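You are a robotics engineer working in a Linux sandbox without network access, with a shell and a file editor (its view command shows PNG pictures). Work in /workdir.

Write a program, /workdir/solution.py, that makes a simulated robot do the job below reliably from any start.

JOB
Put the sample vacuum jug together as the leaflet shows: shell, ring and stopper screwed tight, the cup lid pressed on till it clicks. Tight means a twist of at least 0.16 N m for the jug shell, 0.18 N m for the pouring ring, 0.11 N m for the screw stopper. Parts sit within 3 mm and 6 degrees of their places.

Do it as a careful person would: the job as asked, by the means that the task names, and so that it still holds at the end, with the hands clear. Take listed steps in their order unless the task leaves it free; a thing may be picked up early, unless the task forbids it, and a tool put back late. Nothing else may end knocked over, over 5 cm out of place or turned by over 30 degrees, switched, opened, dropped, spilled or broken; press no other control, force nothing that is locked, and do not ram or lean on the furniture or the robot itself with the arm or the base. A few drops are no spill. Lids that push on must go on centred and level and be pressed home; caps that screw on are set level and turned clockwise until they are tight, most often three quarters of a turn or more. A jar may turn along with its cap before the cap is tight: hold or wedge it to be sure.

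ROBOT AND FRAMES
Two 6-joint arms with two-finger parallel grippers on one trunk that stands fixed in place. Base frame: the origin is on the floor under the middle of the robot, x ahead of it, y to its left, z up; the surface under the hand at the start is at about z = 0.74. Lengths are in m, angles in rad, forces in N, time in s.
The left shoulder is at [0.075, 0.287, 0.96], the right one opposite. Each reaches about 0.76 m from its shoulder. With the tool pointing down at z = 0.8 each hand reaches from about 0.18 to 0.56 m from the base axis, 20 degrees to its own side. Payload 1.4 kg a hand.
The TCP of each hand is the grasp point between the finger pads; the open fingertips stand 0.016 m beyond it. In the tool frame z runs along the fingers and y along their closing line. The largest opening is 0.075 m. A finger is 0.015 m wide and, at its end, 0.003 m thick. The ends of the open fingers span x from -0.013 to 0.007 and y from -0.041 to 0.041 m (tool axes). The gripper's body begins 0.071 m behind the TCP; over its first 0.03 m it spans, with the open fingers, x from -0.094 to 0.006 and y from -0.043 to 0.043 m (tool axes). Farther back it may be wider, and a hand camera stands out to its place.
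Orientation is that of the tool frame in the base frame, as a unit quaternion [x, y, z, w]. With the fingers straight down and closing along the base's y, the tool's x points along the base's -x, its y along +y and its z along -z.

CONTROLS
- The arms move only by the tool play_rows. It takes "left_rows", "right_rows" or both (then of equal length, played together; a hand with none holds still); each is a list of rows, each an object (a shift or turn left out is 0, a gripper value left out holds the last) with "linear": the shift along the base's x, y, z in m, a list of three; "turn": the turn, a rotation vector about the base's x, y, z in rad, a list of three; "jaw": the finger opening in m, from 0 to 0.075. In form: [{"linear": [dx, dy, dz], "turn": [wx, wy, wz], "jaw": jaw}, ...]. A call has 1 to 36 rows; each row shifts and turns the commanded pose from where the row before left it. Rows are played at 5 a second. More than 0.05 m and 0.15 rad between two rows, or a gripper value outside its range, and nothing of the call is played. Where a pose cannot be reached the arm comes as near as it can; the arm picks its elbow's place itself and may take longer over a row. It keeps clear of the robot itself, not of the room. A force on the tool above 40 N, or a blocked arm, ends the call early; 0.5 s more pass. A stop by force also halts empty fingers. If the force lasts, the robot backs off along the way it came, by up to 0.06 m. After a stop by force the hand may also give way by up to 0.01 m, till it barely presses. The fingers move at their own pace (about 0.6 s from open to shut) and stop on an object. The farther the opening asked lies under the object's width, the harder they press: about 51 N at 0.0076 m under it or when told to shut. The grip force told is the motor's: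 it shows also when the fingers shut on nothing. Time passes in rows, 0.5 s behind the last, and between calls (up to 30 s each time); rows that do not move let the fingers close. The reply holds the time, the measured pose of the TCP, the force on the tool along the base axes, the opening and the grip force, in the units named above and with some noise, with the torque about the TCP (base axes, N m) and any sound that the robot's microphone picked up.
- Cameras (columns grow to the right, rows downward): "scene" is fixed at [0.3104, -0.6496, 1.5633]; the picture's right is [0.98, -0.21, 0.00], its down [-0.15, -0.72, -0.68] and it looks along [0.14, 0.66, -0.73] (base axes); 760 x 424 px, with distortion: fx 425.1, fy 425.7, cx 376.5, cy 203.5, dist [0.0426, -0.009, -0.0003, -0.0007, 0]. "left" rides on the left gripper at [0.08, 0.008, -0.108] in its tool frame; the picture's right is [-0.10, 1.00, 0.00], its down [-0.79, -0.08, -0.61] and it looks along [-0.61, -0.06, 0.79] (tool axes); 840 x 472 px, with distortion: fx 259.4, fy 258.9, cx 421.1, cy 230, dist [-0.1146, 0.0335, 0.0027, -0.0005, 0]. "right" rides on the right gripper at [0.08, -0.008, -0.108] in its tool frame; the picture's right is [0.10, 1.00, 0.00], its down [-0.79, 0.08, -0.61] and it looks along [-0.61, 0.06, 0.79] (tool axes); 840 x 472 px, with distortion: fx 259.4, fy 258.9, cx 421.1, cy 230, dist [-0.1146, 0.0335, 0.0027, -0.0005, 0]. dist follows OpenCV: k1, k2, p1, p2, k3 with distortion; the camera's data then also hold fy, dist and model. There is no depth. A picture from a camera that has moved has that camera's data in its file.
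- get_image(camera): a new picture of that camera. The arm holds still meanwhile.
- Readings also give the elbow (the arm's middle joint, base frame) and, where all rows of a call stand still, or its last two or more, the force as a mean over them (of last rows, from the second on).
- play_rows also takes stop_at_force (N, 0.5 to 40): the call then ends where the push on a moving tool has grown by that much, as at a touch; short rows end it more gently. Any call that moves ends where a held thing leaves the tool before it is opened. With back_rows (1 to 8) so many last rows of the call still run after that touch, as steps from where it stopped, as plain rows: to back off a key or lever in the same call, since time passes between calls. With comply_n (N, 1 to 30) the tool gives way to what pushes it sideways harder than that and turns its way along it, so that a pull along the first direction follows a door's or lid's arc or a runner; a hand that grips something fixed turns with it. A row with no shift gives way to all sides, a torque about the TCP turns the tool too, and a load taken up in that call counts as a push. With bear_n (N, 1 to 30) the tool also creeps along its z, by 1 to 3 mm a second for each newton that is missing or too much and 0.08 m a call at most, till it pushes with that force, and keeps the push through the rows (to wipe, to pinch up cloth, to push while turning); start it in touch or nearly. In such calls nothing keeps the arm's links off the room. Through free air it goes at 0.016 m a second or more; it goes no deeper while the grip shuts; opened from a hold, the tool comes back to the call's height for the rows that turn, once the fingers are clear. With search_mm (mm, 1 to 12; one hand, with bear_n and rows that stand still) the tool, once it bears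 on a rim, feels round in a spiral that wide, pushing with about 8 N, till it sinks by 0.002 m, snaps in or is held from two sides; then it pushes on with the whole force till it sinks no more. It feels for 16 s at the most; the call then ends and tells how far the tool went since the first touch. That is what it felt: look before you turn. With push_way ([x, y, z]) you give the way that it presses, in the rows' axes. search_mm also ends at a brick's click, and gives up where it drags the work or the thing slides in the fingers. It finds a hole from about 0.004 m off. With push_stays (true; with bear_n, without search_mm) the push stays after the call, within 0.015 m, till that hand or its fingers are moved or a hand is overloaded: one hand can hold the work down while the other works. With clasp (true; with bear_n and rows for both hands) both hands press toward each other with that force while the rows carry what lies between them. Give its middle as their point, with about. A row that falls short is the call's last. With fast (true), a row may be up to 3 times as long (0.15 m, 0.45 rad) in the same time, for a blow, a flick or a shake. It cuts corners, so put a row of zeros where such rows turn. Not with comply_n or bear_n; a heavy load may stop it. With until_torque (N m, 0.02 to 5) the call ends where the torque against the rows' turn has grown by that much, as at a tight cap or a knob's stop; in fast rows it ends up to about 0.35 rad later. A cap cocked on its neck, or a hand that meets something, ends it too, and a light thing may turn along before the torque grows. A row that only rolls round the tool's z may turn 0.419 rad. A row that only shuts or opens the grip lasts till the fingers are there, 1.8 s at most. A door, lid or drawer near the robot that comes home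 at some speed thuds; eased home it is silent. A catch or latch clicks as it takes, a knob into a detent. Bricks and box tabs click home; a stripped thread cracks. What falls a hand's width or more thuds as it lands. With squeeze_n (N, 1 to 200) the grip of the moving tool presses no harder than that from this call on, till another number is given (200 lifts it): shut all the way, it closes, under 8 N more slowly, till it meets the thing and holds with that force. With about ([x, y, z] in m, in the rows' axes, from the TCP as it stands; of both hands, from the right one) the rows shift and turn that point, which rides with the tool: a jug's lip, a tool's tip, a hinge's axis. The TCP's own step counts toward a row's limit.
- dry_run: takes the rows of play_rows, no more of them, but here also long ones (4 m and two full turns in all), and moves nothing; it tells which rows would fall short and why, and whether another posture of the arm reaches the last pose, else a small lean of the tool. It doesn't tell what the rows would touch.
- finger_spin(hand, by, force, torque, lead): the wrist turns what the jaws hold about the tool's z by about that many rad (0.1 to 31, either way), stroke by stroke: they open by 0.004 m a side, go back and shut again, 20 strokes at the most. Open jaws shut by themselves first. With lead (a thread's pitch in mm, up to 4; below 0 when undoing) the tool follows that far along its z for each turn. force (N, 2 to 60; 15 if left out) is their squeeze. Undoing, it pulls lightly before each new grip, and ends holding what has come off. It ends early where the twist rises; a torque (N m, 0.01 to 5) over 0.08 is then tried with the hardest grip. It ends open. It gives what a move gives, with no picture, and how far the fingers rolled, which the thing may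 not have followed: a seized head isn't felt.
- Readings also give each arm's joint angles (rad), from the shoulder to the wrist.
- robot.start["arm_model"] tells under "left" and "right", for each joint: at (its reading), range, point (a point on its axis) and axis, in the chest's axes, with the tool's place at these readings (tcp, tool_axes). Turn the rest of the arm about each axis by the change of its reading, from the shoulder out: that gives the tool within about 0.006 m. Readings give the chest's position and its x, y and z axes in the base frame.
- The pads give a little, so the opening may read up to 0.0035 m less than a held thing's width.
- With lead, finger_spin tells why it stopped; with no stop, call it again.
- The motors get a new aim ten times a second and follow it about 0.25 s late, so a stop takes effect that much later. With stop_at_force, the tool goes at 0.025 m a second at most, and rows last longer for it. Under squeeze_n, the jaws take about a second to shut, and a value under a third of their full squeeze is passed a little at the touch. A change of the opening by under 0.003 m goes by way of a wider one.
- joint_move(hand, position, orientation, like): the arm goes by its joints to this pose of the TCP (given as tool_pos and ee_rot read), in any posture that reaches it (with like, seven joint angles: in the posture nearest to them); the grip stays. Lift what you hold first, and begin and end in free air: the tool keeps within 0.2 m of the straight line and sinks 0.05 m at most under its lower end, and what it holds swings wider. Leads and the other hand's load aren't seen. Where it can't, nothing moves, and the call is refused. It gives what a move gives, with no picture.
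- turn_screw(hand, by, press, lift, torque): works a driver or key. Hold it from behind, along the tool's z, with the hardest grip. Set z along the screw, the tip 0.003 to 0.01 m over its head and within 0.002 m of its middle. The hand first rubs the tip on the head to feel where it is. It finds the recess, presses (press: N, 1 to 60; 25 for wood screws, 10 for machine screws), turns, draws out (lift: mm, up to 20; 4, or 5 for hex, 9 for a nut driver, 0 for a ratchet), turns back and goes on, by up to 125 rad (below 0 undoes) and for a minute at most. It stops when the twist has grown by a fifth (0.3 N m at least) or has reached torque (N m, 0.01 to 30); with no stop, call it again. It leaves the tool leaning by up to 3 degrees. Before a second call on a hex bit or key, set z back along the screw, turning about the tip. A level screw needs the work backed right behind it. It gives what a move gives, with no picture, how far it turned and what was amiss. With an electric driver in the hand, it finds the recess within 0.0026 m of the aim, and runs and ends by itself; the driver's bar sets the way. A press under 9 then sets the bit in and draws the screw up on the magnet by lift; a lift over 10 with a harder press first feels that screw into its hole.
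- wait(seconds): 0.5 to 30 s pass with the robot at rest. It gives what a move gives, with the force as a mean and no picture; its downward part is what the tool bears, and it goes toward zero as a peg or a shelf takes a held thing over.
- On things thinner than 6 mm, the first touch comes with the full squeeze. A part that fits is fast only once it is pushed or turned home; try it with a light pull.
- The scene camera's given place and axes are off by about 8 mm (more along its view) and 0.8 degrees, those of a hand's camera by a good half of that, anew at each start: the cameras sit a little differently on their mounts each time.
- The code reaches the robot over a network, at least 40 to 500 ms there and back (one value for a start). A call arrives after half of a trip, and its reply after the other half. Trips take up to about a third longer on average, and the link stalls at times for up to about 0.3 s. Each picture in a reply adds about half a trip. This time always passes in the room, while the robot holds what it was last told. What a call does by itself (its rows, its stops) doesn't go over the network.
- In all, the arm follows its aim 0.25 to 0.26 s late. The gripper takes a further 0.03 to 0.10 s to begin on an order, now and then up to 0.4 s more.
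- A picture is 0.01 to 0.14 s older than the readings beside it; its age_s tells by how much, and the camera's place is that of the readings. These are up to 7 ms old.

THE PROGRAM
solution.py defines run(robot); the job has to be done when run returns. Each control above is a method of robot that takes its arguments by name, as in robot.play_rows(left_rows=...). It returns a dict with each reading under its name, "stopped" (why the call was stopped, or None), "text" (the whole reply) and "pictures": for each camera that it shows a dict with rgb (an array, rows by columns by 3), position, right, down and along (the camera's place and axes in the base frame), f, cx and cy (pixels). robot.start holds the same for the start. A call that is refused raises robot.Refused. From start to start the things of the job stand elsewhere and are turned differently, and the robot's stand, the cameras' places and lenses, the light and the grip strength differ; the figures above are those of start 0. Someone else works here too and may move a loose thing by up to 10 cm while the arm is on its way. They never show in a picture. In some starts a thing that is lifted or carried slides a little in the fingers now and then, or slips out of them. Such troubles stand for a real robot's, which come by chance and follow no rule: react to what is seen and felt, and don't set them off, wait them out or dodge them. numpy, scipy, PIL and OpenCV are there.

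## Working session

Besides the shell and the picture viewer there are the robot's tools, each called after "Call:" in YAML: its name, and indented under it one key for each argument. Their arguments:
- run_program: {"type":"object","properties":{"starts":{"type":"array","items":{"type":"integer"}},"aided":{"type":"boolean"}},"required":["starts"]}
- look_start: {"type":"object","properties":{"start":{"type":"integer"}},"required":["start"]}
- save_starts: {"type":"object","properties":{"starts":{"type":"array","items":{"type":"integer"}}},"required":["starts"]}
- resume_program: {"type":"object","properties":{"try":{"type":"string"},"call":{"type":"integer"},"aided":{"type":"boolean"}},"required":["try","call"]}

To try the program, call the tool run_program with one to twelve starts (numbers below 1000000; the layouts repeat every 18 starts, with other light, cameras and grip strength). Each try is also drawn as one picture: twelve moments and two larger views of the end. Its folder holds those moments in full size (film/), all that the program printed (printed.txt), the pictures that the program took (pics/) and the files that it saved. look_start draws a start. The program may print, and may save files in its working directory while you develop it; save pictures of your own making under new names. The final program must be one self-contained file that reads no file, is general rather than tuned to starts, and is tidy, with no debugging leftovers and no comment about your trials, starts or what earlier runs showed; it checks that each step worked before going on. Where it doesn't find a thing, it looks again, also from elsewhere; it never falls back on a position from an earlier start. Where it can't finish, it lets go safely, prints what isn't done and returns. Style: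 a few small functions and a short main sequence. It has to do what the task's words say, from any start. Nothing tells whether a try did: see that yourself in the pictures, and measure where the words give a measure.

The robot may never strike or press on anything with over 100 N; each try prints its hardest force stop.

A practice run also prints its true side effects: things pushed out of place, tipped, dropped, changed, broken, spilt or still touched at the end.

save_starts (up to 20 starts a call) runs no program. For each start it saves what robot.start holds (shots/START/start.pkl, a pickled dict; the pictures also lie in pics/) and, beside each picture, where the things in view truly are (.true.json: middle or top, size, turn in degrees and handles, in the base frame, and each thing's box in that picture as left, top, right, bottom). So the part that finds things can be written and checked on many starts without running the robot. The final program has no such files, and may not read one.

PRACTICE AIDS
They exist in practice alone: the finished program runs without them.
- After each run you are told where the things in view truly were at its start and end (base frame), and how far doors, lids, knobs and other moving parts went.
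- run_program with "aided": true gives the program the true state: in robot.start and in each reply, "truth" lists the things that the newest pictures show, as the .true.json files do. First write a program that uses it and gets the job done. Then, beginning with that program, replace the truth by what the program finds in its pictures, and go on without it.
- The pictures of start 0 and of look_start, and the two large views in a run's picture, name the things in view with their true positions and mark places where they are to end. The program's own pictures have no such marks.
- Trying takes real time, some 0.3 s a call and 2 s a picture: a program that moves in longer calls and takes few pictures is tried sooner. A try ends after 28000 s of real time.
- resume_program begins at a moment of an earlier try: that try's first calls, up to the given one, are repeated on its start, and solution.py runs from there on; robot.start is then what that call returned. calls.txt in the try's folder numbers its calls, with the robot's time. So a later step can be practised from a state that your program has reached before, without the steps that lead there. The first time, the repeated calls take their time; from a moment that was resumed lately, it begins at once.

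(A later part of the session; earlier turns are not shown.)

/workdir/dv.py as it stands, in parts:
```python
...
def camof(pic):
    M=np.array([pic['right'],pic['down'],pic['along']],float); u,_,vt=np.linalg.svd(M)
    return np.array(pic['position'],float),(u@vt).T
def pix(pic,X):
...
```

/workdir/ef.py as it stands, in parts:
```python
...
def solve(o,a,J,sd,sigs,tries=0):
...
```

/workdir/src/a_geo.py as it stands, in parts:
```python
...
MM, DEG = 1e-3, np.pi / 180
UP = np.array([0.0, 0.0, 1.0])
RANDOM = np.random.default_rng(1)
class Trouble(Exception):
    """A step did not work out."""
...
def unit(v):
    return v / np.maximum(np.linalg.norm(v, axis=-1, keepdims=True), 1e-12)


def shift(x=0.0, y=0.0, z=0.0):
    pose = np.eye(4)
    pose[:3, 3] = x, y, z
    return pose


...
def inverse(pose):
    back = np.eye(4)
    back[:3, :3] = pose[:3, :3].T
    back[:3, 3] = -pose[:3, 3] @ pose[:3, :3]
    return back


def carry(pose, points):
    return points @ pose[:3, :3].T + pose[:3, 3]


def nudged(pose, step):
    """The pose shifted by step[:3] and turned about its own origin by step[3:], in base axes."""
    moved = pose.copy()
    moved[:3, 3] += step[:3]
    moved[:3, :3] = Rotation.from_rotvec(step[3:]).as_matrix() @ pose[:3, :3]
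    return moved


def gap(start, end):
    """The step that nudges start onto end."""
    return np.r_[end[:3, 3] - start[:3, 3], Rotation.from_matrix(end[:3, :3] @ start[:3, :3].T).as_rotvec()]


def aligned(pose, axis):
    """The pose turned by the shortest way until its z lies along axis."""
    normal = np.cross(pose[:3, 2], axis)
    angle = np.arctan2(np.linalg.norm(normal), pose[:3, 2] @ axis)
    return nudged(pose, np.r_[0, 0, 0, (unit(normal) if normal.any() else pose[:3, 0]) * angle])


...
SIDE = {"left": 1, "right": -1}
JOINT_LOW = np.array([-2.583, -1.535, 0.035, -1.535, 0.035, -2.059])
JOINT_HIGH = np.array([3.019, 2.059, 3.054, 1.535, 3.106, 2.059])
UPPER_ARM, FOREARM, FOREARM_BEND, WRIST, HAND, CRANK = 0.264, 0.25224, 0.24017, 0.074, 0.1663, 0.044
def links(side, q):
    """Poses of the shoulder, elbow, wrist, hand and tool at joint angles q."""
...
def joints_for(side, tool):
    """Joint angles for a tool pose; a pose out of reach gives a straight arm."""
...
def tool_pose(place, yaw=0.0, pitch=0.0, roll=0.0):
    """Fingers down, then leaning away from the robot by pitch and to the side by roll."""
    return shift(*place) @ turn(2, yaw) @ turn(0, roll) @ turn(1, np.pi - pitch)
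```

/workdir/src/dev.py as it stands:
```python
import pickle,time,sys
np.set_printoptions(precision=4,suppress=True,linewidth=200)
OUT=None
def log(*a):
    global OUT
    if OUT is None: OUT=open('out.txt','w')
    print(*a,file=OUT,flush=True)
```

```bash
cd /workdir; cat > src/b_things.py <<'E'
# ---------------------------------------------------------------- the things and their shapes

TABLE_Z, BOARD_Z = 0.740, 0.749
BOARD_HALF = np.array([0.16, 0.44])
FIXTURES = {"post": (-0.010, -0.190), "socket": (-0.125, -0.275)}  # on the board, from its middle

# Sections of the turned shapes: (radius, height) in mm, counter-clockwise.
SECTIONS = {
    "base": [(0, 0), (51, 0), (51, 9.5), (46.5, 9.5), (46.5, 21), (44, 21), (44, 4), (6.5, 4), (6.5, 9.5), (0, 9.5)],
    "cushion": [(8, 0), (29, 0), (29, 13), (26, 13), (26, 8.5), (8, 8.5)],
    "liner": [(0, 0), (23, 0), (40, 18), (40, 99.5), (22.5, 125), (17, 125), (17, 160), (15.5, 160), (15.5, 110), (0, 110)],
    "seal": [(18.2, 0), (22.4, 0), (22.4, 12), (18.2, 12)],
    "shell": [(47.5, 0), (50.5, 0), (50.5, 104), (48.5, 112), (44.5, 119), (30.5, 138), (25.7, 138), (25.7, 168),
              (23, 168), (23, 130), (47.5, 104)],
    "handle": [(26.5, 0), (31, 0), (31, 14), (26.5, 14)],
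    "ring": [(26.5, 0), (29.5, 0), (29.5, 20), (21.8, 20), (21.8, 29.5), (15.7, 29.5), (15.7, 16.5), (26.5, 16.5)],
    "stopper": [(0, 0), (13, 0), (13, 30), (19, 30), (19, 45.5), (0, 45.5)],
    "cup": [(24, 0), (27, 0), (27, 34), (0, 34), (0, 31), (24, 31)],
    "post": [(0, 0), (50.2, 0), (50.2, 22), (30.7, 22), (30.7, 95), (25.3, 95), (25.3, 111), (0, 111)],
    "socket": [(14, 0), (20, 0), (20, 12), (14, 12)],
}
BOW = np.array([(31, 0, 7), (62, 0, 4), (80, 0, -18), (80, 0, -62), (68, 0, -84), (55, 0, -86)]) * MM
BOW_RADIUS = 6 * MM
COLOURS = {"base": "teal", "cushion": "red", "liner": "grey", "seal": "grey", "shell": "teal", "handle": "teal",
           "ring": "grey", "stopper": "black", "cup": "teal"}


class Turned:
    """A solid of revolution about the z axis of its frame."""

    def __init__(self, section, frame=np.eye(4)):
        self.corners, self.frame = np.array(section, float) * MM, frame
        self.sides = np.roll(self.corners, -1, 0) - self.corners
        self.ways = unit(self.sides)
        self.normals = self.ways[:, ::-1] * (1, -1)
        self.radius, self.height = self.corners.max(0)

    def hides(self, points, eye):
        """Which of the points lie behind the solid, seen from eye."""
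        back = inverse(self.frame)
        p = carry(back, points)
        ray = carry(back, eye) - p
        rise = np.where(np.abs(self.sides[:, 1]) < 1e-6, 1e-6, self.sides[:, 1])
        slope, above = self.sides[:, 0] / rise, p[:, 2:] - self.corners[:, 1]
        r0, r1 = self.corners[:, 0] + slope * above, slope * ray[:, 2:]
        a = (ray[:, :2] ** 2).sum(1)[:, None] - r1 * r1
        b = (p[:, :2] * ray[:, :2]).sum(1)[:, None] - r0 * r1
        square = b * b - a * ((p[:, :2] ** 2).sum(1)[:, None] - r0 * r0)
        t = (np.sqrt(np.maximum(square, 0)) * np.array([-1, 1])[:, None, None] - b) / (a + 1e-30)
        along = (above + t * ray[:, 2:]) / rise
        return ((square > 0) & (t > 0) & (t < 1) & (along >= 0) & (along <= 1)).any((0, 2))

    def outline(self, eye, step):
        """Points on the rims and flanks seen from eye, with their tangents and outward normals."""
        x, y, z = carry(inverse(self.frame), eye)
        facing, rows = np.arctan2(y, x), []
        for i, (corner, side, way, normal) in enumerate(zip(self.corners, self.sides, self.ways, self.normals)):
            if corner[0] > 0 and way @ self.ways[i - 1] < 0.85:
                angles = facing + np.linspace(0, 2 * np.pi, max(8, int(2 * np.pi * corner[0] / step)), endpoint=False)
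                rows.append(np.c_[angles, np.tile([*corner, 0, 0, 1, *unit(normal + self.normals[i - 1])], (len(angles), 1))])
            graze = (normal @ corner - normal[1] * z) / (normal[0] * np.hypot(x, y) + 1e-12)
            if normal[0] > 1e-3 and abs(graze) < 1:
                count = max(1, int(np.linalg.norm(side) / step))
                spots = corner + ((np.arange(count) + 0.5) / count)[:, None] * side
                for angle in facing + np.arccos(graze) * np.array([1, -1]):
                    rows.append(np.c_[np.full(count, angle), spots, np.tile([*way, 0, *normal], (count, 1))])
        angle, r, h, tr, th, around, nr, nh = np.vstack(rows).T[:, :, None]
        out = np.c_[np.cos(angle), np.sin(angle), 0 * angle]
        axes = self.frame[:3, :3].T
        return (carry(self.frame, r * out + h * UP), (tr * out + th * UP + around * np.cross(UP, out)) @ axes,
                (nr * out + nh * UP) @ axes)

    def skin(self, step):
        """Points spread over the surface."""
        rings = [corner + side * f for corner, side in zip(self.corners, self.sides)
                 for f in np.arange(0, 1, step / np.linalg.norm(side))]
        return carry(self.frame, np.array([(r * np.cos(a), r * np.sin(a), h) for r, h in rings
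                                           for a in np.linspace(0, 2 * np.pi, max(6, int(2 * np.pi * r / step)), endpoint=False)]))

    def distance(self, points):
        """Distance of points from the surface, below zero inside."""
        p = carry(inverse(self.frame), points)
        rel = np.c_[np.hypot(p[:, 0], p[:, 1]), p[:, 2]][:, None] - self.corners
        along = np.clip((rel * self.sides).sum(2) / (self.sides ** 2).sum(1), 0, 1)
        apart = np.linalg.norm(rel - along[..., None] * self.sides, axis=2)
        apart[:, (self.corners[:, 0] == 0) & (self.sides[:, 0] == 0)] = 1
        level = rel[..., 1] / np.where(self.sides[:, 1] == 0, 1e-12, self.sides[:, 1])
        inside = ((level >= 0) & (level < 1) & (level * self.sides[:, 0] > rel[..., 0])).sum(1) % 2
        return apart.min(1) * (1 - 2 * inside)


def rod(start, end, radius):
    length = np.linalg.norm(end - start) / MM
    return Turned([(0, 0), (radius / MM, 0), (radius / MM, length), (0, length)], aligned(shift(*start), unit(end - start)))


class Thing:
    """A rigid thing: its solids and, once found, its pose (origin in the middle of its foot)."""

    def __init__(self, name, pose=None):
        self.name, self.pose = name, pose
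        self.solids = [Turned(SECTIONS[name])]
        self.radius, self.height = self.solids[0].radius, self.solids[0].height
        if name == "handle":
            self.solids += [rod(a, b, BOW_RADIUS) for a, b in zip(BOW, BOW[1:])]
        self.skin = np.vstack([solid.skin(7 * MM) for solid in self.solids])

    def hides(self, points, eye, pose=None):
        back = inverse(self.pose if pose is None else pose)
        return np.any([solid.hides(carry(back, points), carry(back, eye)) for solid in self.solids], 0)

    def outline(self, eye, step, pose):
        parts = [solid.outline(carry(inverse(pose), eye), step) for solid in self.solids]
        parts[1:] = [[a[np.abs(part[1] @ solid.frame[:3, 2]) > 0.9] for a in part] for part, solid in zip(parts[1:], self.solids[1:])]
        points, tangents, normals = (np.vstack(column) for column in zip(*parts))
        seen = ~self.hides(carry(pose, points + 0.3 * MM * normals), eye, pose)
        return carry(pose, points[seen]), tangents[seen] @ pose[:3, :3].T

    def distance(self, points):
        return np.min([solid.distance(carry(inverse(self.pose), points)) for solid in self.solids], 0)


class Board:
    """The work board with its two wooden fixtures; the origin is the middle of its top."""
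    name = "board"

    def __init__(self, pose):
        self.pose = pose
        self.fixtures = [(Thing(name), shift(*place)) for name, place in FIXTURES.items()]

    def hides(self, points, eye, pose=None):
        pose = self.pose if pose is None else pose
        return np.any([thing.hides(points, eye, pose @ place) for thing, place in self.fixtures], 0)

    def outline(self, eye, step, pose):
        parts = [thing.outline(eye, step, pose @ place) for thing, place in self.fixtures]
        corners = carry(pose, np.c_[BOARD_HALF * [(-1, -1), (1, -1), (1, 1), (-1, 1)], np.zeros(4)])
        for a, b in zip(corners, np.roll(corners, -1, 0)):
            points, way = np.linspace(a, b, int(np.linalg.norm(b - a) / step / 1.5)), unit(b - a)
            for drop in (0, BOARD_Z - TABLE_Z)[:1 + ((eye - a) @ np.cross(way, UP) > 0.05)]:
                parts.append((points - drop * UP, np.tile(way, (len(points), 1))))
        points, tangents = (np.vstack(column) for column in zip(*parts))
        seen = ~self.hides(points + 3 * MM * unit(eye - points), eye, pose)
        return points[seen], tangents[seen]

    def inside(self, points):
        """How far points lie within the board's edge, seen from above."""
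        return (BOARD_HALF - np.abs(carry(inverse(self.pose), points)[..., :2])).min(-1)

    def floor(self, points):
        return np.where(self.inside(points) > 0, BOARD_Z, TABLE_Z)

    def distance(self, points):
        return np.min([thing.solids[0].distance(carry(inverse(self.pose @ place), points)) for thing, place in self.fixtures], 0)


E
cat > src/c_vision.py <<'E'
# ---------------------------------------------------------------- seeing

# One finger in the tool frame (mm, y from its pad outwards): its pointed end and its root.
FINGER = [np.array(piece) * MM for piece in (
    [(7, 0, 15.5), (-4.5, 0, 15.5), (7, 2, 15.5), (-4.5, 2, 15.5), (7, 0, -12), (7, 7.5, -12), (-26, 0, -12), (-20, 7.5, -12)],
    [(7, 0, -12), (7, 7.5, -12), (-26, 0, -12), (-20, 7.5, -12), (7, 24, -51), (7, 24, -70), (7, 3, -70), (-62, 3, -63), (-45, 24, -70)])]
PALM = np.array(list(itertools.product((8, -94), (-50, 50), (-63, -100)))) * MM


def sample(image, pixels):
    flat = pixels.reshape(-1, 2).astype(np.float32)
    rows = np.resize(flat, (len(flat) // 4096 + 1, 4096 if len(flat) > 4095 else len(flat) + 1, 2))
    values = cv2.remap(image, rows, None, cv2.INTER_LINEAR, borderMode=cv2.BORDER_REPLICATE)
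    return values.reshape(-1, *image.shape[2:])[:len(flat)].reshape(*pixels.shape[:-1], *image.shape[2:])


def camera_pose(picture):
    pose = shift(*picture["position"])
    pose[:3, :3] = Rotation.from_matrix(np.array([picture[k] for k in ("right", "down", "along")]).T).as_matrix()
    return pose


class View:
    """One picture of a hand camera, with the joint angles at which it was taken."""

    def __init__(self, arm, picture, width):
        self.arm, self.rgb, self.width, self.wobble = arm, picture["rgb"], width, np.zeros(6)
        self.q = joints_for(arm.side, camera_pose(picture) @ inverse(arm.given_mount))
        self.focal = np.array([picture["f"], picture.get("fy", picture["f"])], np.float32)
        self.centre = np.array([picture["cx"] - 0.8, picture["cy"] - 1.0], np.float32)
        self.lens = [float(k) for k in picture.get("dist", np.zeros(4))[:4]]
        self.gain = 128 / np.maximum(np.percentile(self.rgb[:300].reshape(-1, 3), 65, axis=0), 20)
        self.mask = self.gripper_mask()

    @property
    def pose(self):
        return nudged(self.arm.tool_at(self.q) @ self.arm.mount, self.wobble)

    def colours(self, blur):
        """The picture with its greys made neutral and of middle brightness."""
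        return cv2.GaussianBlur((self.rgb * self.gain).astype(np.float32), (0, 0), blur)

    def pixels(self, local):
        """Pixels of points in the camera's frame; far off the picture where they are not in front."""
        k1, k2, p1, p2 = self.lens
        depth = np.maximum(local[..., 2], 1e-3)
        x, y = np.clip(local[..., 0] / depth, -4, 4), np.clip(local[..., 1] / depth, -4, 4)
        r2 = x * x + y * y
        scale = 1 + r2 * (k1 + k2 * r2) + 2 * (p1 * y + p2 * x)
        return np.stack([x * scale + p2 * r2, y * scale + p1 * r2], -1) * self.focal + self.centre

    def project(self, points):
        return self.pixels(carry(inverse(self.pose).astype(np.float32), points))

    def gripper_mask(self):
        mask = np.zeros(self.rgb.shape[:2], np.uint8)
        fingers = [(piece + (0, self.width / 2, 0)) * (1, side, 1) for piece in FINGER for side in (1, -1)]
        for corners in fingers + [PALM]:
            hull = cv2.convexHull(self.pixels(carry(inverse(self.arm.mount), corners)).round().astype(np.int32))
            cv2.fillConvexPoly(mask, hull, 1)
        mask[[0, -1]] = mask[:, [0, -1]] = 1
        return cv2.dilate(mask, cv2.getStructuringElement(cv2.MORPH_ELLIPSE, (7, 7) if self.arm.calibrated else (25, 25)))

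    def shows(self, pixels):
        return sample(self.mask, pixels) == 0

    def outline(self, thing, pose, others=(), spacing=3):
        """Outline of the thing at pose, without what the gripper or the others hide."""
        eye = self.pose[:3, 3]
        step = max(1.5 * MM, spacing * np.linalg.norm(eye - pose[:3, 3]) / self.focal[0])
        points, tangents = thing.outline(eye, step, pose)
        seen = self.shows(self.project(points))
        for other in others:
            if other is not thing and seen.any():
                seen[seen] = ~other.hides(points[seen] + MM * unit(eye - points[seen]), eye)
        return points[seen], tangents[seen]

    def edges(self, points, tangents, reach):
        """The strongest edges across each outline point: offsets (px), strengths (0 to 1) and px per m."""
        back = inverse(self.pose)
        local = carry(back, points)
        at = self.pixels(local)
        along = unit(self.pixels(local + 1e-4 * tangents @ back[:3, :3].T) - at)
        across = along[:, ::-1] * (1, -1)
        gain = np.stack([((self.pixels(local + 1e-5 * axis) - at) * across).sum(1) / 1e-5 for axis in back[:3, :3].T], 1)
        steps = np.arange(-reach - 1, reach + 1.1, 0.5)
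        line = at[:, None] + steps[:, None] * across[:, None]
        light = (self.colours(0.6) / 128) ** 2
        light = np.mean([sample(light, line + k * along[:, None]) for k in (-1, 0, 1)], 0)
        slope = np.linalg.norm(light[:, 2:] - light[:, :-2], axis=2)
        before, peak, after = slope[:, :-2], slope[:, 1:-1], slope[:, 2:]
        offsets = steps[2:-2] + np.clip(0.25 * (before - after) / np.minimum(before - 2 * peak + after, -1e-9), -0.5, 0.5)
        contrast = 64 * peak / np.sqrt(light[:, 2:-2].mean(2) + 0.02)
        contrast *= (peak >= before) & (peak > after) & self.shows(line[:, 2:-2])
        best = np.argsort(-contrast, 1)[:, :6]
        return np.take_along_axis(offsets, best, 1), np.clip((np.take_along_axis(contrast, best, 1) - 4) / 14, 0, 1), gain

    def grain(self, blur):
        """Edge directions as doubled-angle vectors, of length 1 on clear edges."""
        image = np.sqrt(self.colours(1.0) + 8) * 23
        gx, gy = cv2.Sobel(image, -1, 1, 0) / 8, cv2.Sobel(image, -1, 0, 1) / 8
        power = (gx * gx + gy * gy).sum(2)
        weight = np.clip((np.sqrt(power) - 1) / 9, 0, 1) / (power + 1e-3) * (self.mask == 0)
        return cv2.GaussianBlur(np.dstack([(gx * gx - gy * gy).sum(2), 2 * (gx * gy).sum(2)]) * weight[..., None], (0, 0), blur)


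def colour_match(rgb, colour):
    """From 0 to 1: how well balanced pixels match a named colour."""
    r, g, b = np.moveaxis(rgb, -1, 0) + 6
    warm, yellow, bright = (r - g) / (r + g), (g - b) / (g + b), (r + g + b) / 3
    margins = {"teal": [(-warm - 0.06) / 0.08],
               "red": [(warm - 0.17) / 0.08, (warm - yellow - 0.05) / 0.08],
               "wood": [(warm - 0.04) / 0.04, (yellow - 0.1) / 0.06, (yellow - warm + 0.02) / 0.04],
               "black": [(105 - bright) / 30, (0.14 - np.abs(warm)) / 0.06],
               "grey": [(0.12 - np.abs(warm)) / 0.06, (0.14 - yellow) / 0.06, (bright - 45) / 40]}[colour]
    return np.clip(np.min(margins, 0), 0, 1).astype(np.float32)


def settle(offsets, strengths, jacobian, prior, spread, widths, tries=0):
    """The parameter step that lays the outline points on edges, with the tolerance narrowing by widths."""
    def weigh(moved, width):
        return strengths * np.exp(-0.5 * ((offsets - moved[:, None]) / width) ** 2)

    def descend(step, widths):
        for width in np.repeat(widths, 5):
            moved = jacobian @ step
            votes = weigh(moved, width)
            total = votes.sum(1)
            weight = total / (total + 0.15) / (2 * width) ** 2
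            miss = (votes * offsets).sum(1) / (total + 1e-9) - moved
            normal = jacobian.T @ (jacobian * weight[:, None]) + np.diag(spread ** -2.0)
            step = step + 1.4 * np.linalg.solve(normal, jacobian.T @ (weight * miss) + (prior - step) / spread ** 2)
        return step

    def score(step, width):
        return np.log1p(weigh(jacobian @ step, width).sum(1) / 0.15).sum() / 4 - 0.5 * (((step - prior) / spread) ** 2).sum()

    found = [descend(np.zeros(len(prior)), widths)]
    seeds = sorted(prior + RANDOM.normal(size=(tries, len(prior))) * spread, key=lambda seed: -score(seed, 2.0))
    found += [descend(seed, [w for w in widths if w <= 2]) for seed in seeds[:5]]
    return max(found, key=lambda step: score(step, widths[-1]))


def widths_for(reach):
    return [w for w in (12, 8, 5, 3, 2, 1.3, 0.8) if w <= reach / 2]


def rigid_jacobian(points, gain, origin):
    return np.c_[gain, np.cross(points - origin, gain)]


def fit_pose(thing, views, pose, spread, others=(), reach=6, frames=None):
    """Fits the thing's outline to the views, starting from pose; returns the pose and the share of it that matches.

    spread is the doubt in shift and turn along the axes in which pose is given. These are the base
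    axes, or else one frame for each view, such as the tool's for a thing in the fingers.
    """
    start, match = pose, 0.0
    for k, tries in ((reach, 150 * (reach > 5)), (4, 0), (2.5, 0)):
        rows = []
        for view, frame in zip(views, frames or [np.eye(4)] * len(views)):
            points, tangents = view.outline(thing, frame @ pose, others)
            if len(points) > 5:
                offsets, strengths, gain = view.edges(points, tangents, k)
                rows.append((offsets, strengths, rigid_jacobian(carry(inverse(frame), points), gain @ frame[:3, :3], pose[:3, 3])))
        if not rows:
            return start, 0.0
        offsets, strengths, jacobian = (np.vstack(column) for column in zip(*rows))
        step = settle(offsets, strengths, jacobian, gap(pose, start), np.array(spread), widths_for(k), tries)
        pose = nudged(pose, step)
        match = (strengths * (np.abs(offsets - (jacobian @ step)[:, None]) < 1.0)).max(1).sum() / (len(offsets) + 10)
    return pose, match


# ---------------------------------------------------------------- calibrating the arms

# Doubt in an arm's joint zeros, its foot, and its camera's place and axes on the gripper.
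ARM_DOUBT = np.r_[np.array([1, 1, 1, 4, 4, 4]) * DEG, np.array([3, 3, 3, 4, 4, 9]) * MM, np.full(3, 0.4 * DEG)]
WOBBLE = np.r_[np.full(3, 0.4 * MM), np.full(3, 0.08 * DEG)]
LEVEL = np.array([20 * MM, 20 * MM, 0.05 * MM, 0.02 * DEG, 0.02 * DEG, 5 * DEG])


def rough_calibration(views, arms):
    """First figures for the wrists' errors and the board's place, from where the wooden post shows."""
    sightings = []
    for view in views:
        wood = ((colour_match(view.colours(1.5), "wood") > 0.5) & (view.mask == 0)).astype(np.uint8)
        count, labels, stats, middles = cv2.connectedComponentsWithStats(wood)
        best = 1 + np.argmax(stats[1:, 4]) if count > 1 else 0
        if best and stats[best, 4] > 700:
            cut = view.mask[cv2.dilate((labels == best).astype(np.uint8), np.ones((5, 5))) > 0].any()
            sightings.append((view, middles[best], 15 if cut else 3))
    if len(sightings) < 4:
        raise Trouble("the work board is not in sight")
    free = [3, 4, 5, 11]

    def misses(x):
        for arm, errors in zip(arms, x[2:].reshape(2, -1)):
            arm.set_errors(np.bincount(free, errors, 15))
        seen = [(view.project(np.array([*x[:2], BOARD_Z + 0.045])) - middle) / doubt for view, middle, doubt in sightings]
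        return np.r_[np.ravel(seen), x[2:] / np.tile(ARM_DOUBT[free], 2)]

    x = least_squares(misses, np.r_[0.5, -0.1, np.zeros(8)], loss="soft_l1").x
    x = least_squares(misses, x, loss="cauchy").x
    misses(x)
    return Board(shift(*(x[:2] - FIXTURES["post"]), BOARD_Z))


def calibrate(views, arms, things, reaches):
    """Fits the arms' errors and the poses of the things together, so that all outlines match."""
    spread = np.concatenate([ARM_DOUBT] * 2 + [WOBBLE] * len(views) + [LEVEL] * len(things))
    first_thing = 30 + 6 * len(views)
    for reach in reaches:
        rows = []
        for i, view in enumerate(views):
            pose, errors, effect = view.pose, view.arm.errors, []
            for change in np.eye(15) * 1e-5:
                view.arm.set_errors(errors + change)
                effect.append(gap(pose, view.pose) / 1e-5)
            view.arm.set_errors(errors)
            for j, thing in enumerate(things):
                points, tangents = view.outline(thing, thing.pose, things, spacing=5)
                if len(points) > 5:
                    offsets, strengths, gain = view.edges(points, tangents, reach)
                    jacobian, camera = np.zeros((len(points), len(spread))), -rigid_jacobian(points, gain, pose[:3, 3])
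                    jacobian[:, 15 * arms.index(view.arm):][:, :15] = camera @ np.array(effect).T
                    jacobian[:, 30 + 6 * i:][:, :6] = camera
                    jacobian[:, first_thing + 6 * j:][:, :6] = rigid_jacobian(points, gain, thing.pose[:3, 3])
                    rows.append((offsets, strengths, jacobian))
        prior = -np.concatenate([arm.errors for arm in arms] + [view.wobble for view in views] + [np.zeros(6)] * len(things))
        step = settle(*(np.vstack(column) for column in zip(*rows)), prior, spread, widths_for(reach))
        for arm, change in zip(arms, step[:30].reshape(2, 15)):
            arm.set_errors(arm.errors + change)
        for view, change in zip(views, step[30:first_thing].reshape(-1, 6)):
            view.wobble = view.wobble + change
        for thing, change in zip(things, step[first_thing:].reshape(-1, 6)):
            thing.pose = nudged(thing.pose, change * (1, 1, 0, 0, 0, 1))


E
cat > src/d_arm.py <<'E'
# ---------------------------------------------------------------- one arm

class Arm:
    """One arm. Poses are true ones: the calibrated errors of its readings are allowed for."""

    def __init__(self, robot, name):
        self.robot, self.name, self.side = robot, name, SIDE[name]
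        self.read(robot.start)
        self.command = self.reading
        self.given_mount = inverse(self.reading) @ camera_pose(robot.start["pictures"][name])
        self.calibrated = False
        self.set_errors(np.zeros(15))

    def set_errors(self, errors):
        home = np.array([0, 0.4, 1.8, 0.94, np.pi / 2, 0])
        self.errors = errors
        self.foot = shift(*(errors[6:9] + (links(self.side, home)[-1] - links(self.side, home + errors[:6])[-1])[:3, 3]))
        self.mount = self.given_mount @ nudged(np.eye(4), errors[9:])

    def read(self, reply):
        self.reply = reply
        self.reading = shift(*reply[self.name + "_tool_pos"])
        rough = links(self.side, np.delete(reply[self.name + "_joint angles"], 2))[-1]
        self.reading[:3, :3] = rough[:3, :3]
        self.q = joints_for(self.side, self.reading)
        self.width = reply[self.name + "_width"]
        self.force = np.array(reply.get(self.name + "_mean force") or reply[self.name + "_contact_force"])
        self.moment = np.array(reply[self.name + "_moment"])

    def tool_at(self, q):
        return self.foot @ links(self.side, q + self.errors[:6])[-1]

    @property
    def tool(self):
        return self.tool_at(self.q)

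    def joints(self, tool):
        return joints_for(self.side, inverse(self.foot) @ tool) - self.errors[:6]

    def slack(self, tool):
        """How far (rad) the arm is from its joint limits and from being straight; below zero out of reach."""
        q = self.joints(tool)
        true = q + self.errors[:6]
        return min((np.minimum(q, true) - JOINT_LOW).min(), (JOINT_HIGH - np.maximum(q, true)).min(), (q[2] - FOREARM_BEND - 0.3) / 2)

    def play(self, commands, jaw=None, rest=0, **options):
        """Plays commanded poses as rows; returns why it was stopped, if it was."""
        rows = []
        for command in commands:
            step, self.command = gap(self.command, command), command
            rows.append({"linear": step[:3].tolist(), "turn": step[3:].tolist()})
        rows += [{} for _ in range(rest)]
        if jaw is not None:
            rows[0]["jaw"] = float(np.clip(jaw, 0, 0.075))
        for first in range(0, len(rows), 36):
            self.read(self.robot.play_rows(**{self.name + "_rows": rows[first:first + 36]}, **options))
            if self.reply["stopped"]:
                self.command = self.reading
                break
        return self.reply["stopped"]

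    def swing(self, waypoints, pace=1.0, **options):
        """Goes through the joint angles in waypoints on straight lines in joint space."""
        commands, q = [], joints_for(self.side, self.command)
        for goal in waypoints:
            fine = [links(self.side, q + (goal - q) * f)[-1] for f in np.linspace(0, 1, 9)]
            steps = np.array([gap(a, b) for a, b in zip(fine, fine[1:])])
            size = max(np.linalg.norm(steps[:, :3], axis=1).max() / 0.042, np.linalg.norm(steps[:, 3:], axis=1).max() / 0.13)
            commands += [links(self.side, q + (goal - q) * f)[-1] for f in np.linspace(0, 1, int(8 * size / pace) + 2)[1:]]
            q = goal
        return self.play(commands, **options)

    def look(self):
        return View(self, self.robot.get_image(camera=self.name)["pictures"][self.name], self.width)


E
cat > src/e_survey.py <<'E'
# Survey poses of the left hand (x, y, z, yaw, pitch, roll); the right hand's are their mirror images.
SURVEY = [(0.30, 0.46, 1.02, 0.0, 0.10, 0.0), (0.47, 0.42, 1.03, -0.5, 0.35, 0.25), (0.50, 0.22, 1.01, -1.0, 0.15, 0.1),
          (0.40, 0.02, 1.03, 0.3, 0.35, -0.3), (0.30, 0.02, 0.99, -1.3, -0.05, 0.0), (0.26, 0.16, 1.00, -0.3, -0.05, -0.25),
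          (0.33, 0.33, 1.05, -1.1, 0.45, 0.2)]
PARKED = (0.20, 0.50, 1.02, 0.5, 0.15, 0.0)


def mirrored(arm, x, y, z, yaw, pitch, roll):
    return arm.joints(tool_pose((x, y * arm.side, z), yaw * arm.side, pitch, roll * arm.side))


E
cat > e3.py <<'E'
class Rec:
    def __init__(s,robot): s.r=robot; s.start=robot.start; s.Refused=robot.Refused; s.log=[]
    def __getattr__(s,n):
        def f(**k):
            r=getattr(s.r,n)(**k); s.log.append((n,k,r)); return r
        return f
    def save(s): pickle.dump((s.start,s.log),open('rec.pkl','wb'))
def run(robot):
    robot=Rec(robot)
    arms=[Arm(robot,n) for n in SIDE]
    for a in arms: a.swing([mirrored(a,*PARKED)])
    for a in arms:
        for p in SURVEY:
            q=mirrored(a,*p); a.swing([q],rest=1); a.look(); log(a.name,np.degrees(a.q-q).round(2),a.reply['stopped'])
        a.swing([mirrored(a,*PARKED)])
    robot.get_image(camera='scene')
    robot.save()
E
cat src/a_geo.py src/b_things.py src/c_vision.py src/d_arm.py src/e_survey.py src/dev.py e3.py > solution.py
python3 -c "
from solution import *
class R: start=pickle.load(open('shots/0/start.pkl','rb'))
for n in SIDE:
    a=Arm(R,n); print(np.abs(a.tool-a.reading).max())
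    for p in SURVEY+[PARKED]:
        q=mirrored(a,*p); t=a.tool_at(q); print(q,round(a.slack(t),2),np.abs(t[:3,3]-[p[0],p[1]*a.side,p[2]]).max().round(4),(t@a.mount)[:3,3])
"
```

```text
2.220446049250313e-16
[-0.5396  0.1382  1.505   1.4125  1.5195 -0.5374] 0.12 0.0 [0.21   0.4679 1.1193]
[-0.2358  0.3483  1.2416  1.1282  1.5129 -0.7678] 0.35 0.0 [0.3668 0.4643 1.1036]
[ 0.2363  0.7825  0.5958  1.5861  1.5387 -0.7684] -0.05 0.0 [0.4474 0.299  1.105 ]
[0.6512 0.3539 1.2458 1.0995 1.689  0.978 ] 0.35 0.0 [0.2845 0.0151 1.0983]
[ 0.9154  0.6206  0.9785  1.5889  1.5896 -0.3842] -0.05 0.0 [0.2878 0.0936 1.1016]
[0.4192 0.0614 1.7127 1.3883 1.3168 0.1102] 0.15 0.0 [0.1995 0.2156 1.1062]
[-0.1926 -0.2162  1.7545  1.2843  1.1927 -1.277 ] 0.25 0.0 [0.2721 0.4336 1.1127]
[-0.9283 -0.0682  1.7162  1.357   1.5087 -0.4241] 0.18 0.0 [0.1129 0.4615 1.1146]
3.4889625910583533e-16
[-0.5396  0.1382  1.505   1.4125  1.5195 -0.5374] 0.12 0.0 [ 0.21   -0.4669  1.119 ]
[-0.2358  0.3483  1.2416  1.1282  1.5129 -0.7678] 0.35 0.0 [ 0.3664 -0.4634  1.1031]
[ 0.2363  0.7825  0.5958  1.5861  1.5387 -0.7684] -0.05 0.0 [ 0.4466 -0.2984  1.1046]
[0.6512 0.3539 1.2458 1.0995 1.689  0.978 ] 0.35 0.0 [ 0.2849 -0.0141  1.0984]
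[ 0.9154  0.6206  0.9785  1.5889  1.5896 -0.3842] -0.05 0.0 [ 0.2868 -0.0933  1.1014]
[0.4192 0.0614 1.7127 1.3883 1.3168 0.1102] 0.15 0.0 [ 0.1992 -0.2146  1.1062]
[-0.1926 -0.2162  1.7545  1.2843  1.1927 -1.277 ] 0.25 0.0 [ 0.2713 -0.4331  1.1123]
[-0.9283 -0.0682  1.7162  1.357   1.5087 -0.4241] 0.18 0.0 [ 0.1134 -0.4606  1.1144]
```

```bash
cd /workdir; cat > src/e_survey.py <<'E'
# Joint angles, the same for either arm, that hold the hand well above everything on the table.
SURVEY = np.array([(-0.54, 0.14, 1.52, 1.38, 1.52, -0.54), (-0.24, 0.45, 1.15, 1.13, 1.75, -0.77), (0.22, 0.62, 0.88, 1.35, 1.6, -0.6),
                   (0.65, 0.35, 1.25, 1.10, 1.80, 0.98), (0.92, 0.40, 1.28, 1.38, 1.60, -0.38), (0.42, 0.06, 1.68, 1.38, 1.25, 0.30),
                   (-0.05, -0.22, 1.75, 1.28, 1.19, -1.1)])
PARKED = np.array([-0.93, -0.07, 1.72, 1.30, 1.57, -0.42])


E
sed -i 's/mirrored(a,\*PARKED)/PARKED/; s/q=mirrored(a,\*p)/q=p/' e3.py
cat src/a_geo.py src/b_things.py src/c_vision.py src/d_arm.py src/e_survey.py src/dev.py e3.py > solution.py
python3 -c "
from solution import *
for q in SURVEY: print(links(1,q)[-1][:3,3])"
```

```text
[0.3041 0.4628 1.0155]
[0.4784 0.4639 1.0251]
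[0.5033 0.2313 1.0122]
[0.4111 0.0358 1.0295]
[0.2899 0.033  0.9938]
[0.2622 0.1388 1.0128]
[0.3259 0.2879 1.0514]
```

Call:
run_program:
  starts: [0,7,11,14]
  aided: true

```text
start 0: the program ran to its end; ended at 53 s after 33 calls; force stops 0; side effects: none; picture: runs/004_start0/film.png
truly, at the start (base frame, m): rubber cushion middle [0.316, 0.157, 0.746], turned 92.0 degrees; silvered glass liner middle [0.602, 0.075, 0.829], turned 104.0 degrees; neck seal middle [0.351, -0.019, 0.746], turned 163.0 degrees; jug handle middle [0.682, -0.24, 0.767], turned 129.0 degrees; jug shell middle [0.532, 0.28, 0.833], turned 169.0 degrees; pouring ring middle [0.455, -0.227, 0.764], turned 115.0 degrees; screw stopper middle [0.581, -0.375, 0.772], turned -136.0 degrees; cup lid middle [0.296, -0.117, 0.757], turned 98.0 degrees; tea towel middle [0.323, -0.597, 0.78], its own corners [[0.295, -0.564, 0.745], [0.418, -0.642, 0.745], [0.387, -0.558, 0.745], [0.222, -0.571, 0.745]], 17% lying open; blue towel tub middle [0.34, -0.615, 0.767], turned -90.0 degrees; jug base middle [0.505, -0.08, 0.76], turned -90.0 degrees; grey work board middle [0.555, -0.08, 0.8], turned -90.0 degrees
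truly, at the end (base frame, m): rubber cushion middle [0.316, 0.157, 0.746], turned 92.0 degrees; silvered glass liner middle [0.602, 0.075, 0.829], turned 104.0 degrees; neck seal middle [0.351, -0.019, 0.746], turned 163.0 degrees; jug handle middle [0.682, -0.24, 0.767], turned 129.0 degrees; jug shell middle [0.532, 0.28, 0.833], turned 169.0 degrees; pouring ring middle [0.455, -0.227, 0.764], turned 115.0 degrees; screw stopper middle [0.581, -0.375, 0.772], turned -136.0 degrees; cup lid middle [0.296, -0.117, 0.757], turned 98.0 degrees; tea towel middle [0.323, -0.597, 0.78], its own corners [[0.295, -0.564, 0.745], [0.418, -0.642, 0.745], [0.387, -0.558, 0.745], [0.222, -0.571, 0.745]], 17% lying open; blue towel tub middle [0.34, -0.615, 0.767], turned -90.0 degrees

start 7: the program ran to its end; ended at 65 s after 33 calls; force stops 0; side effects: none; picture: runs/004_start7/film.png
truly, at the start (base frame, m): rubber cushion middle [0.503, 0.443, 0.755], turned 50.0 degrees; silvered glass liner middle [0.604, 0.383, 0.829], turned -171.0 degrees; neck seal middle [0.52, -0.104, 0.755], turned 11.0 degrees; jug handle middle [0.63, -0.086, 0.763], turned 77.0 degrees; jug shell middle [0.47, 0.638, 0.833], turned -143.0 degrees; pouring ring middle [0.356, 0.331, 0.755], turned 169.0 degrees; screw stopper middle [0.383, 0.196, 0.763], turned 46.0 degrees; cup lid middle [0.476, 0.07, 0.766], turned 170.0 degrees; tea towel middle [0.373, -0.247, 0.78], its own corners [[0.345, -0.214, 0.745], [0.468, -0.292, 0.745], [0.437, -0.208, 0.745], [0.272, -0.221, 0.745]], 17% lying open; blue towel tub middle [0.39, -0.265, 0.767], turned -90.0 degrees; jug base middle [0.555, 0.27, 0.76], turned -90.0 degrees; grey work board middle [0.605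, 0.27, 0.8], turned -90.0 degrees
truly, at the end (base frame, m): rubber cushion middle [0.503, 0.443, 0.755], turned 50.0 degrees; silvered glass liner middle [0.604, 0.383, 0.829], turned -171.0 degrees; neck seal middle [0.52, -0.104, 0.755], turned 11.0 degrees; jug handle middle [0.63, -0.086, 0.763], turned 77.0 degrees; jug shell middle [0.47, 0.638, 0.833], turned -143.0 degrees; pouring ring middle [0.356, 0.331, 0.755], turned 169.0 degrees; screw stopper middle [0.383, 0.196, 0.763], turned 46.0 degrees; cup lid middle [0.476, 0.07, 0.766], turned 170.0 degrees; tea towel middle [0.373, -0.247, 0.78], its own corners [[0.345, -0.214, 0.745], [0.468, -0.292, 0.745], [0.437, -0.208, 0.745], [0.272, -0.221, 0.745]], 17% lying open; blue towel tub middle [0.39, -0.265, 0.767], turned -90.0 degrees

start 11: the program ran to its end; ended at 49 s after 33 calls; force stops 0; side effects: none; picture: runs/004_start11/film.png
truly, at the start (base frame, m): rubber cushion middle [0.387, 0.434, 0.746], turned 7.0 degrees; silvered glass liner middle [0.589, 0.466, 0.829], turned -69.0 degrees; neck seal middle [0.485, 0.085, 0.755], turned -127.0 degrees; jug handle middle [0.387, 0.187, 0.792], turned 142.0 degrees; jug shell middle [0.566, 0.613, 0.833], turned -26.0 degrees; pouring ring middle [0.635, 0.169, 0.764], turned 73.0 degrees; screw stopper middle [0.321, 0.207, 0.763], turned 84.0 degrees; cup lid middle [0.537, -0.143, 0.766], turned 92.0 degrees; tea towel middle [0.373, -0.247, 0.78], its own corners [[0.345, -0.214, 0.745], [0.468, -0.292, 0.745], [0.437, -0.208, 0.745], [0.272, -0.221, 0.745]], 17% lying open; blue towel tub middle [0.39, -0.265, 0.767], turned -90.0 degrees; jug base middle [0.555, 0.27, 0.76], turned -90.0 degrees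; grey work board middle [0.605, 0.27, 0.8], turned -90.0 degrees
truly, at the end (base frame, m): rubber cushion middle [0.387, 0.434, 0.746], turned 7.0 degrees; silvered glass liner middle [0.589, 0.466, 0.829], turned -69.0 degrees; neck seal middle [0.485, 0.085, 0.755], turned -127.0 degrees; jug handle middle [0.387, 0.187, 0.792], turned 142.0 degrees; jug shell middle [0.566, 0.613, 0.833], turned -26.0 degrees; pouring ring middle [0.635, 0.169, 0.764], turned 73.0 degrees; screw stopper middle [0.321, 0.207, 0.763], turned 84.0 degrees; cup lid middle [0.537, -0.143, 0.766], turned 92.0 degrees; tea towel middle [0.373, -0.247, 0.78], its own corners [[0.345, -0.214, 0.745], [0.468, -0.292, 0.745], [0.437, -0.208, 0.745], [0.272, -0.221, 0.745]], 17% lying open; blue towel tub middle [0.39, -0.265, 0.767], turned -90.0 degrees

start 14: the program ran to its end; ended at 50 s after 33 calls; force stops 0; side effects: none; picture: runs/004_start14/film.png
truly, at the start (base frame, m): rubber cushion middle [0.455, 0.077, 0.755], turned 8.0 degrees; silvered glass liner middle [0.551, 0.123, 0.829], turned 180.0 degrees; neck seal middle [0.34, -0.036, 0.746], turned 37.0 degrees; jug handle middle [0.435, -0.355, 0.763], turned 59.0 degrees; jug shell middle [0.531, 0.336, 0.833], turned 124.0 degrees; pouring ring middle [0.642, -0.222, 0.764], turned -69.0 degrees; screw stopper middle [0.579, -0.373, 0.772], turned 83.0 degrees; cup lid middle [0.239, -0.264, 0.757], turned -109.0 degrees; jug base middle [0.505, -0.03, 0.76], turned -90.0 degrees; grey work board middle [0.555, -0.03, 0.8], turned -90.0 degrees
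truly, at the end (base frame, m): rubber cushion middle [0.455, 0.077, 0.755], turned 8.0 degrees; silvered glass liner middle [0.551, 0.123, 0.829], turned 180.0 degrees; neck seal middle [0.34, -0.036, 0.746], turned 37.0 degrees; jug handle middle [0.435, -0.355, 0.763], turned 59.0 degrees; jug shell middle [0.531, 0.336, 0.833], turned 124.0 degrees; pouring ring middle [0.642, -0.222, 0.764], turned -69.0 degrees; screw stopper middle [0.579, -0.373, 0.772], turned 83.0 degrees; cup lid middle [0.239, -0.264, 0.757], turned -109.0 degrees; tea towel middle [0.323, -0.547, 0.78], its own corners [[0.295, -0.514, 0.745], [0.418, -0.592, 0.745], [0.387, -0.508, 0.745], [0.222, -0.521, 0.745]], 17% lying open; blue towel tub middle [0.34, -0.565, 0.767], turned -90.0 degrees
```

```bash
cd /workdir; ls runs; cat runs/004*/out.txt
```

```text
002_start0
003_start0
004_start0
004_start11
004_start14
004_start7
left [-0.06 -0.15  0.12  0.09  0.11  0.11] None
left [-0.03 -0.08 -0.95  0.96 -0.32  0.26] None
left [-0.07 -0.51  0.39 -0.17  0.1  -0.06] None
left [-0.12  0.15  0.01  0.24 -0.12 -0.06] None
left [-0.2  -0.08 -0.43  0.11  0.12  0.08] None
left [ 0.17  0.28 -0.06  0.05  0.4  -0.11] None
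left [ 0.45 -0.21  0.5  -0.22  0.51  0.5 ] None
right [ 0.06 -0.08 -0.11  0.08  0.4   0.75] None
right [ 0.04 -0.3  -0.14  0.32  0.05  0.5 ] None
right [ 0.33 -0.16 -0.49  0.08  0.13  0.44] None
right [-0.04  0.47 -0.38  0.43 -0.11 -0.15] None
right [-0.15  0.05 -0.7   0.2   0.23  0.13] None
right [ 0.08  0.35 -0.26  0.14  0.29 -0.15] None
right [ 0.42  0.09 -0.24  0.28  0.5   0.3 ] None
left [-0.4  -0.37  0.82 -0.79  0.22 -0.34] None
left [-0.14 -0.14 -0.15  0.24 -0.33  0.26] None
left [ 0.02 -0.48  0.16  0.03  0.09 -0.2 ] None
left [-0.11  0.43 -0.36  0.28 -0.23 -0.22] None
left [-0.07 -0.64  0.39 -0.21  0.35  0.22] None
left [-0.03  0.51 -0.44  0.09  0.4  -0.48] None
left [-0.44  0.42 -0.12  0.21  0.24 -0.26] None
right [ 0.26 -0.76  1.05 -0.69  0.23  0.66] None
right [ 0.07 -0.57  0.76 -0.07 -0.34  0.64] None
right [-0.08 -0.57  1.07 -0.9   0.12 -0.31] None
right [-0.04  0.32  0.42 -0.34 -0.05 -0.15] None
right [-0.4  -0.12 -0.05 -0.23  0.    0.18] None
right [ 0.15  0.46 -0.57  0.04  0.17 -0.25] None
right [ 0.39  0.3  -0.59  0.27  0.36  0.45] None
left [-0.14 -0.35 -0.01 -0.15  0.23 -0.02] None
left [-0.14 -1.23  1.85 -0.55 -0.27  0.15] None
left [ 0.2  -0.49  0.54 -0.44  0.24  0.09] None
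left [-0.23  0.19 -0.33  0.37 -0.35 -0.46] None
left [-0.23 -0.09 -0.28 -0.15  0.11  0.29] None
left [ 0.01  0.39 -0.27  0.07  0.06 -0.22] None
left [ 0.27  0.09 -0.08  0.07  0.26  0.22] None
right [-0.64 -0.18  0.1  -0.09  0.12 -0.01] None
right [-0.29 -0.53  0.62 -0.19 -0.15  0.28] None
right [ 0.36 -0.01 -0.19 -0.09  0.39  0.25] None
right [-0.45  0.61 -0.47  0.38 -0.63 -0.45] None
right [-0.05 -0.26 -0.01  0.09  0.34  0.12] None
right [ 0.47  0.31 -0.14  0.    0.4   0.12] None
right [ 0.21  0.17 -0.18  0.03  0.21  0.33] None
left [-0.03 -0.24  0.19  0.05  0.    0.26] None
left [-0.11 -0.73  1.49 -0.6  -0.19  0.06] None
left [-0.09  0.1  -1.14  0.87  0.01 -0.21] None
left [-0.16  0.64 -0.65  0.52 -0.48 -0.21] None
left [-0.31 -0.23 -0.13 -0.15  0.11  0.03] None
left [ 0.14  0.38 -0.21 -0.12  0.17 -0.08] None
left [0.12 0.17 0.07 0.08 0.13 0.29] None
right [-0.01 -0.33  0.58 -0.31  0.39 -0.01] None
right [-0.13 -0.25  0.11  0.03 -0.04 -0.02] None
right [-0.14 -1.17  1.48 -0.72  0.11 -0.25] None
right [-0.35  0.15  0.4  -0.15 -0.52 -0.57] None
right [-0.15 -0.4   0.34 -0.28  0.12  0.25] None
right [ 0.1   0.47 -0.11 -0.13  0.17 -0.3 ] None
right [ 0.26  0.3  -0.61  0.25  0.39  0.2 ] None
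```

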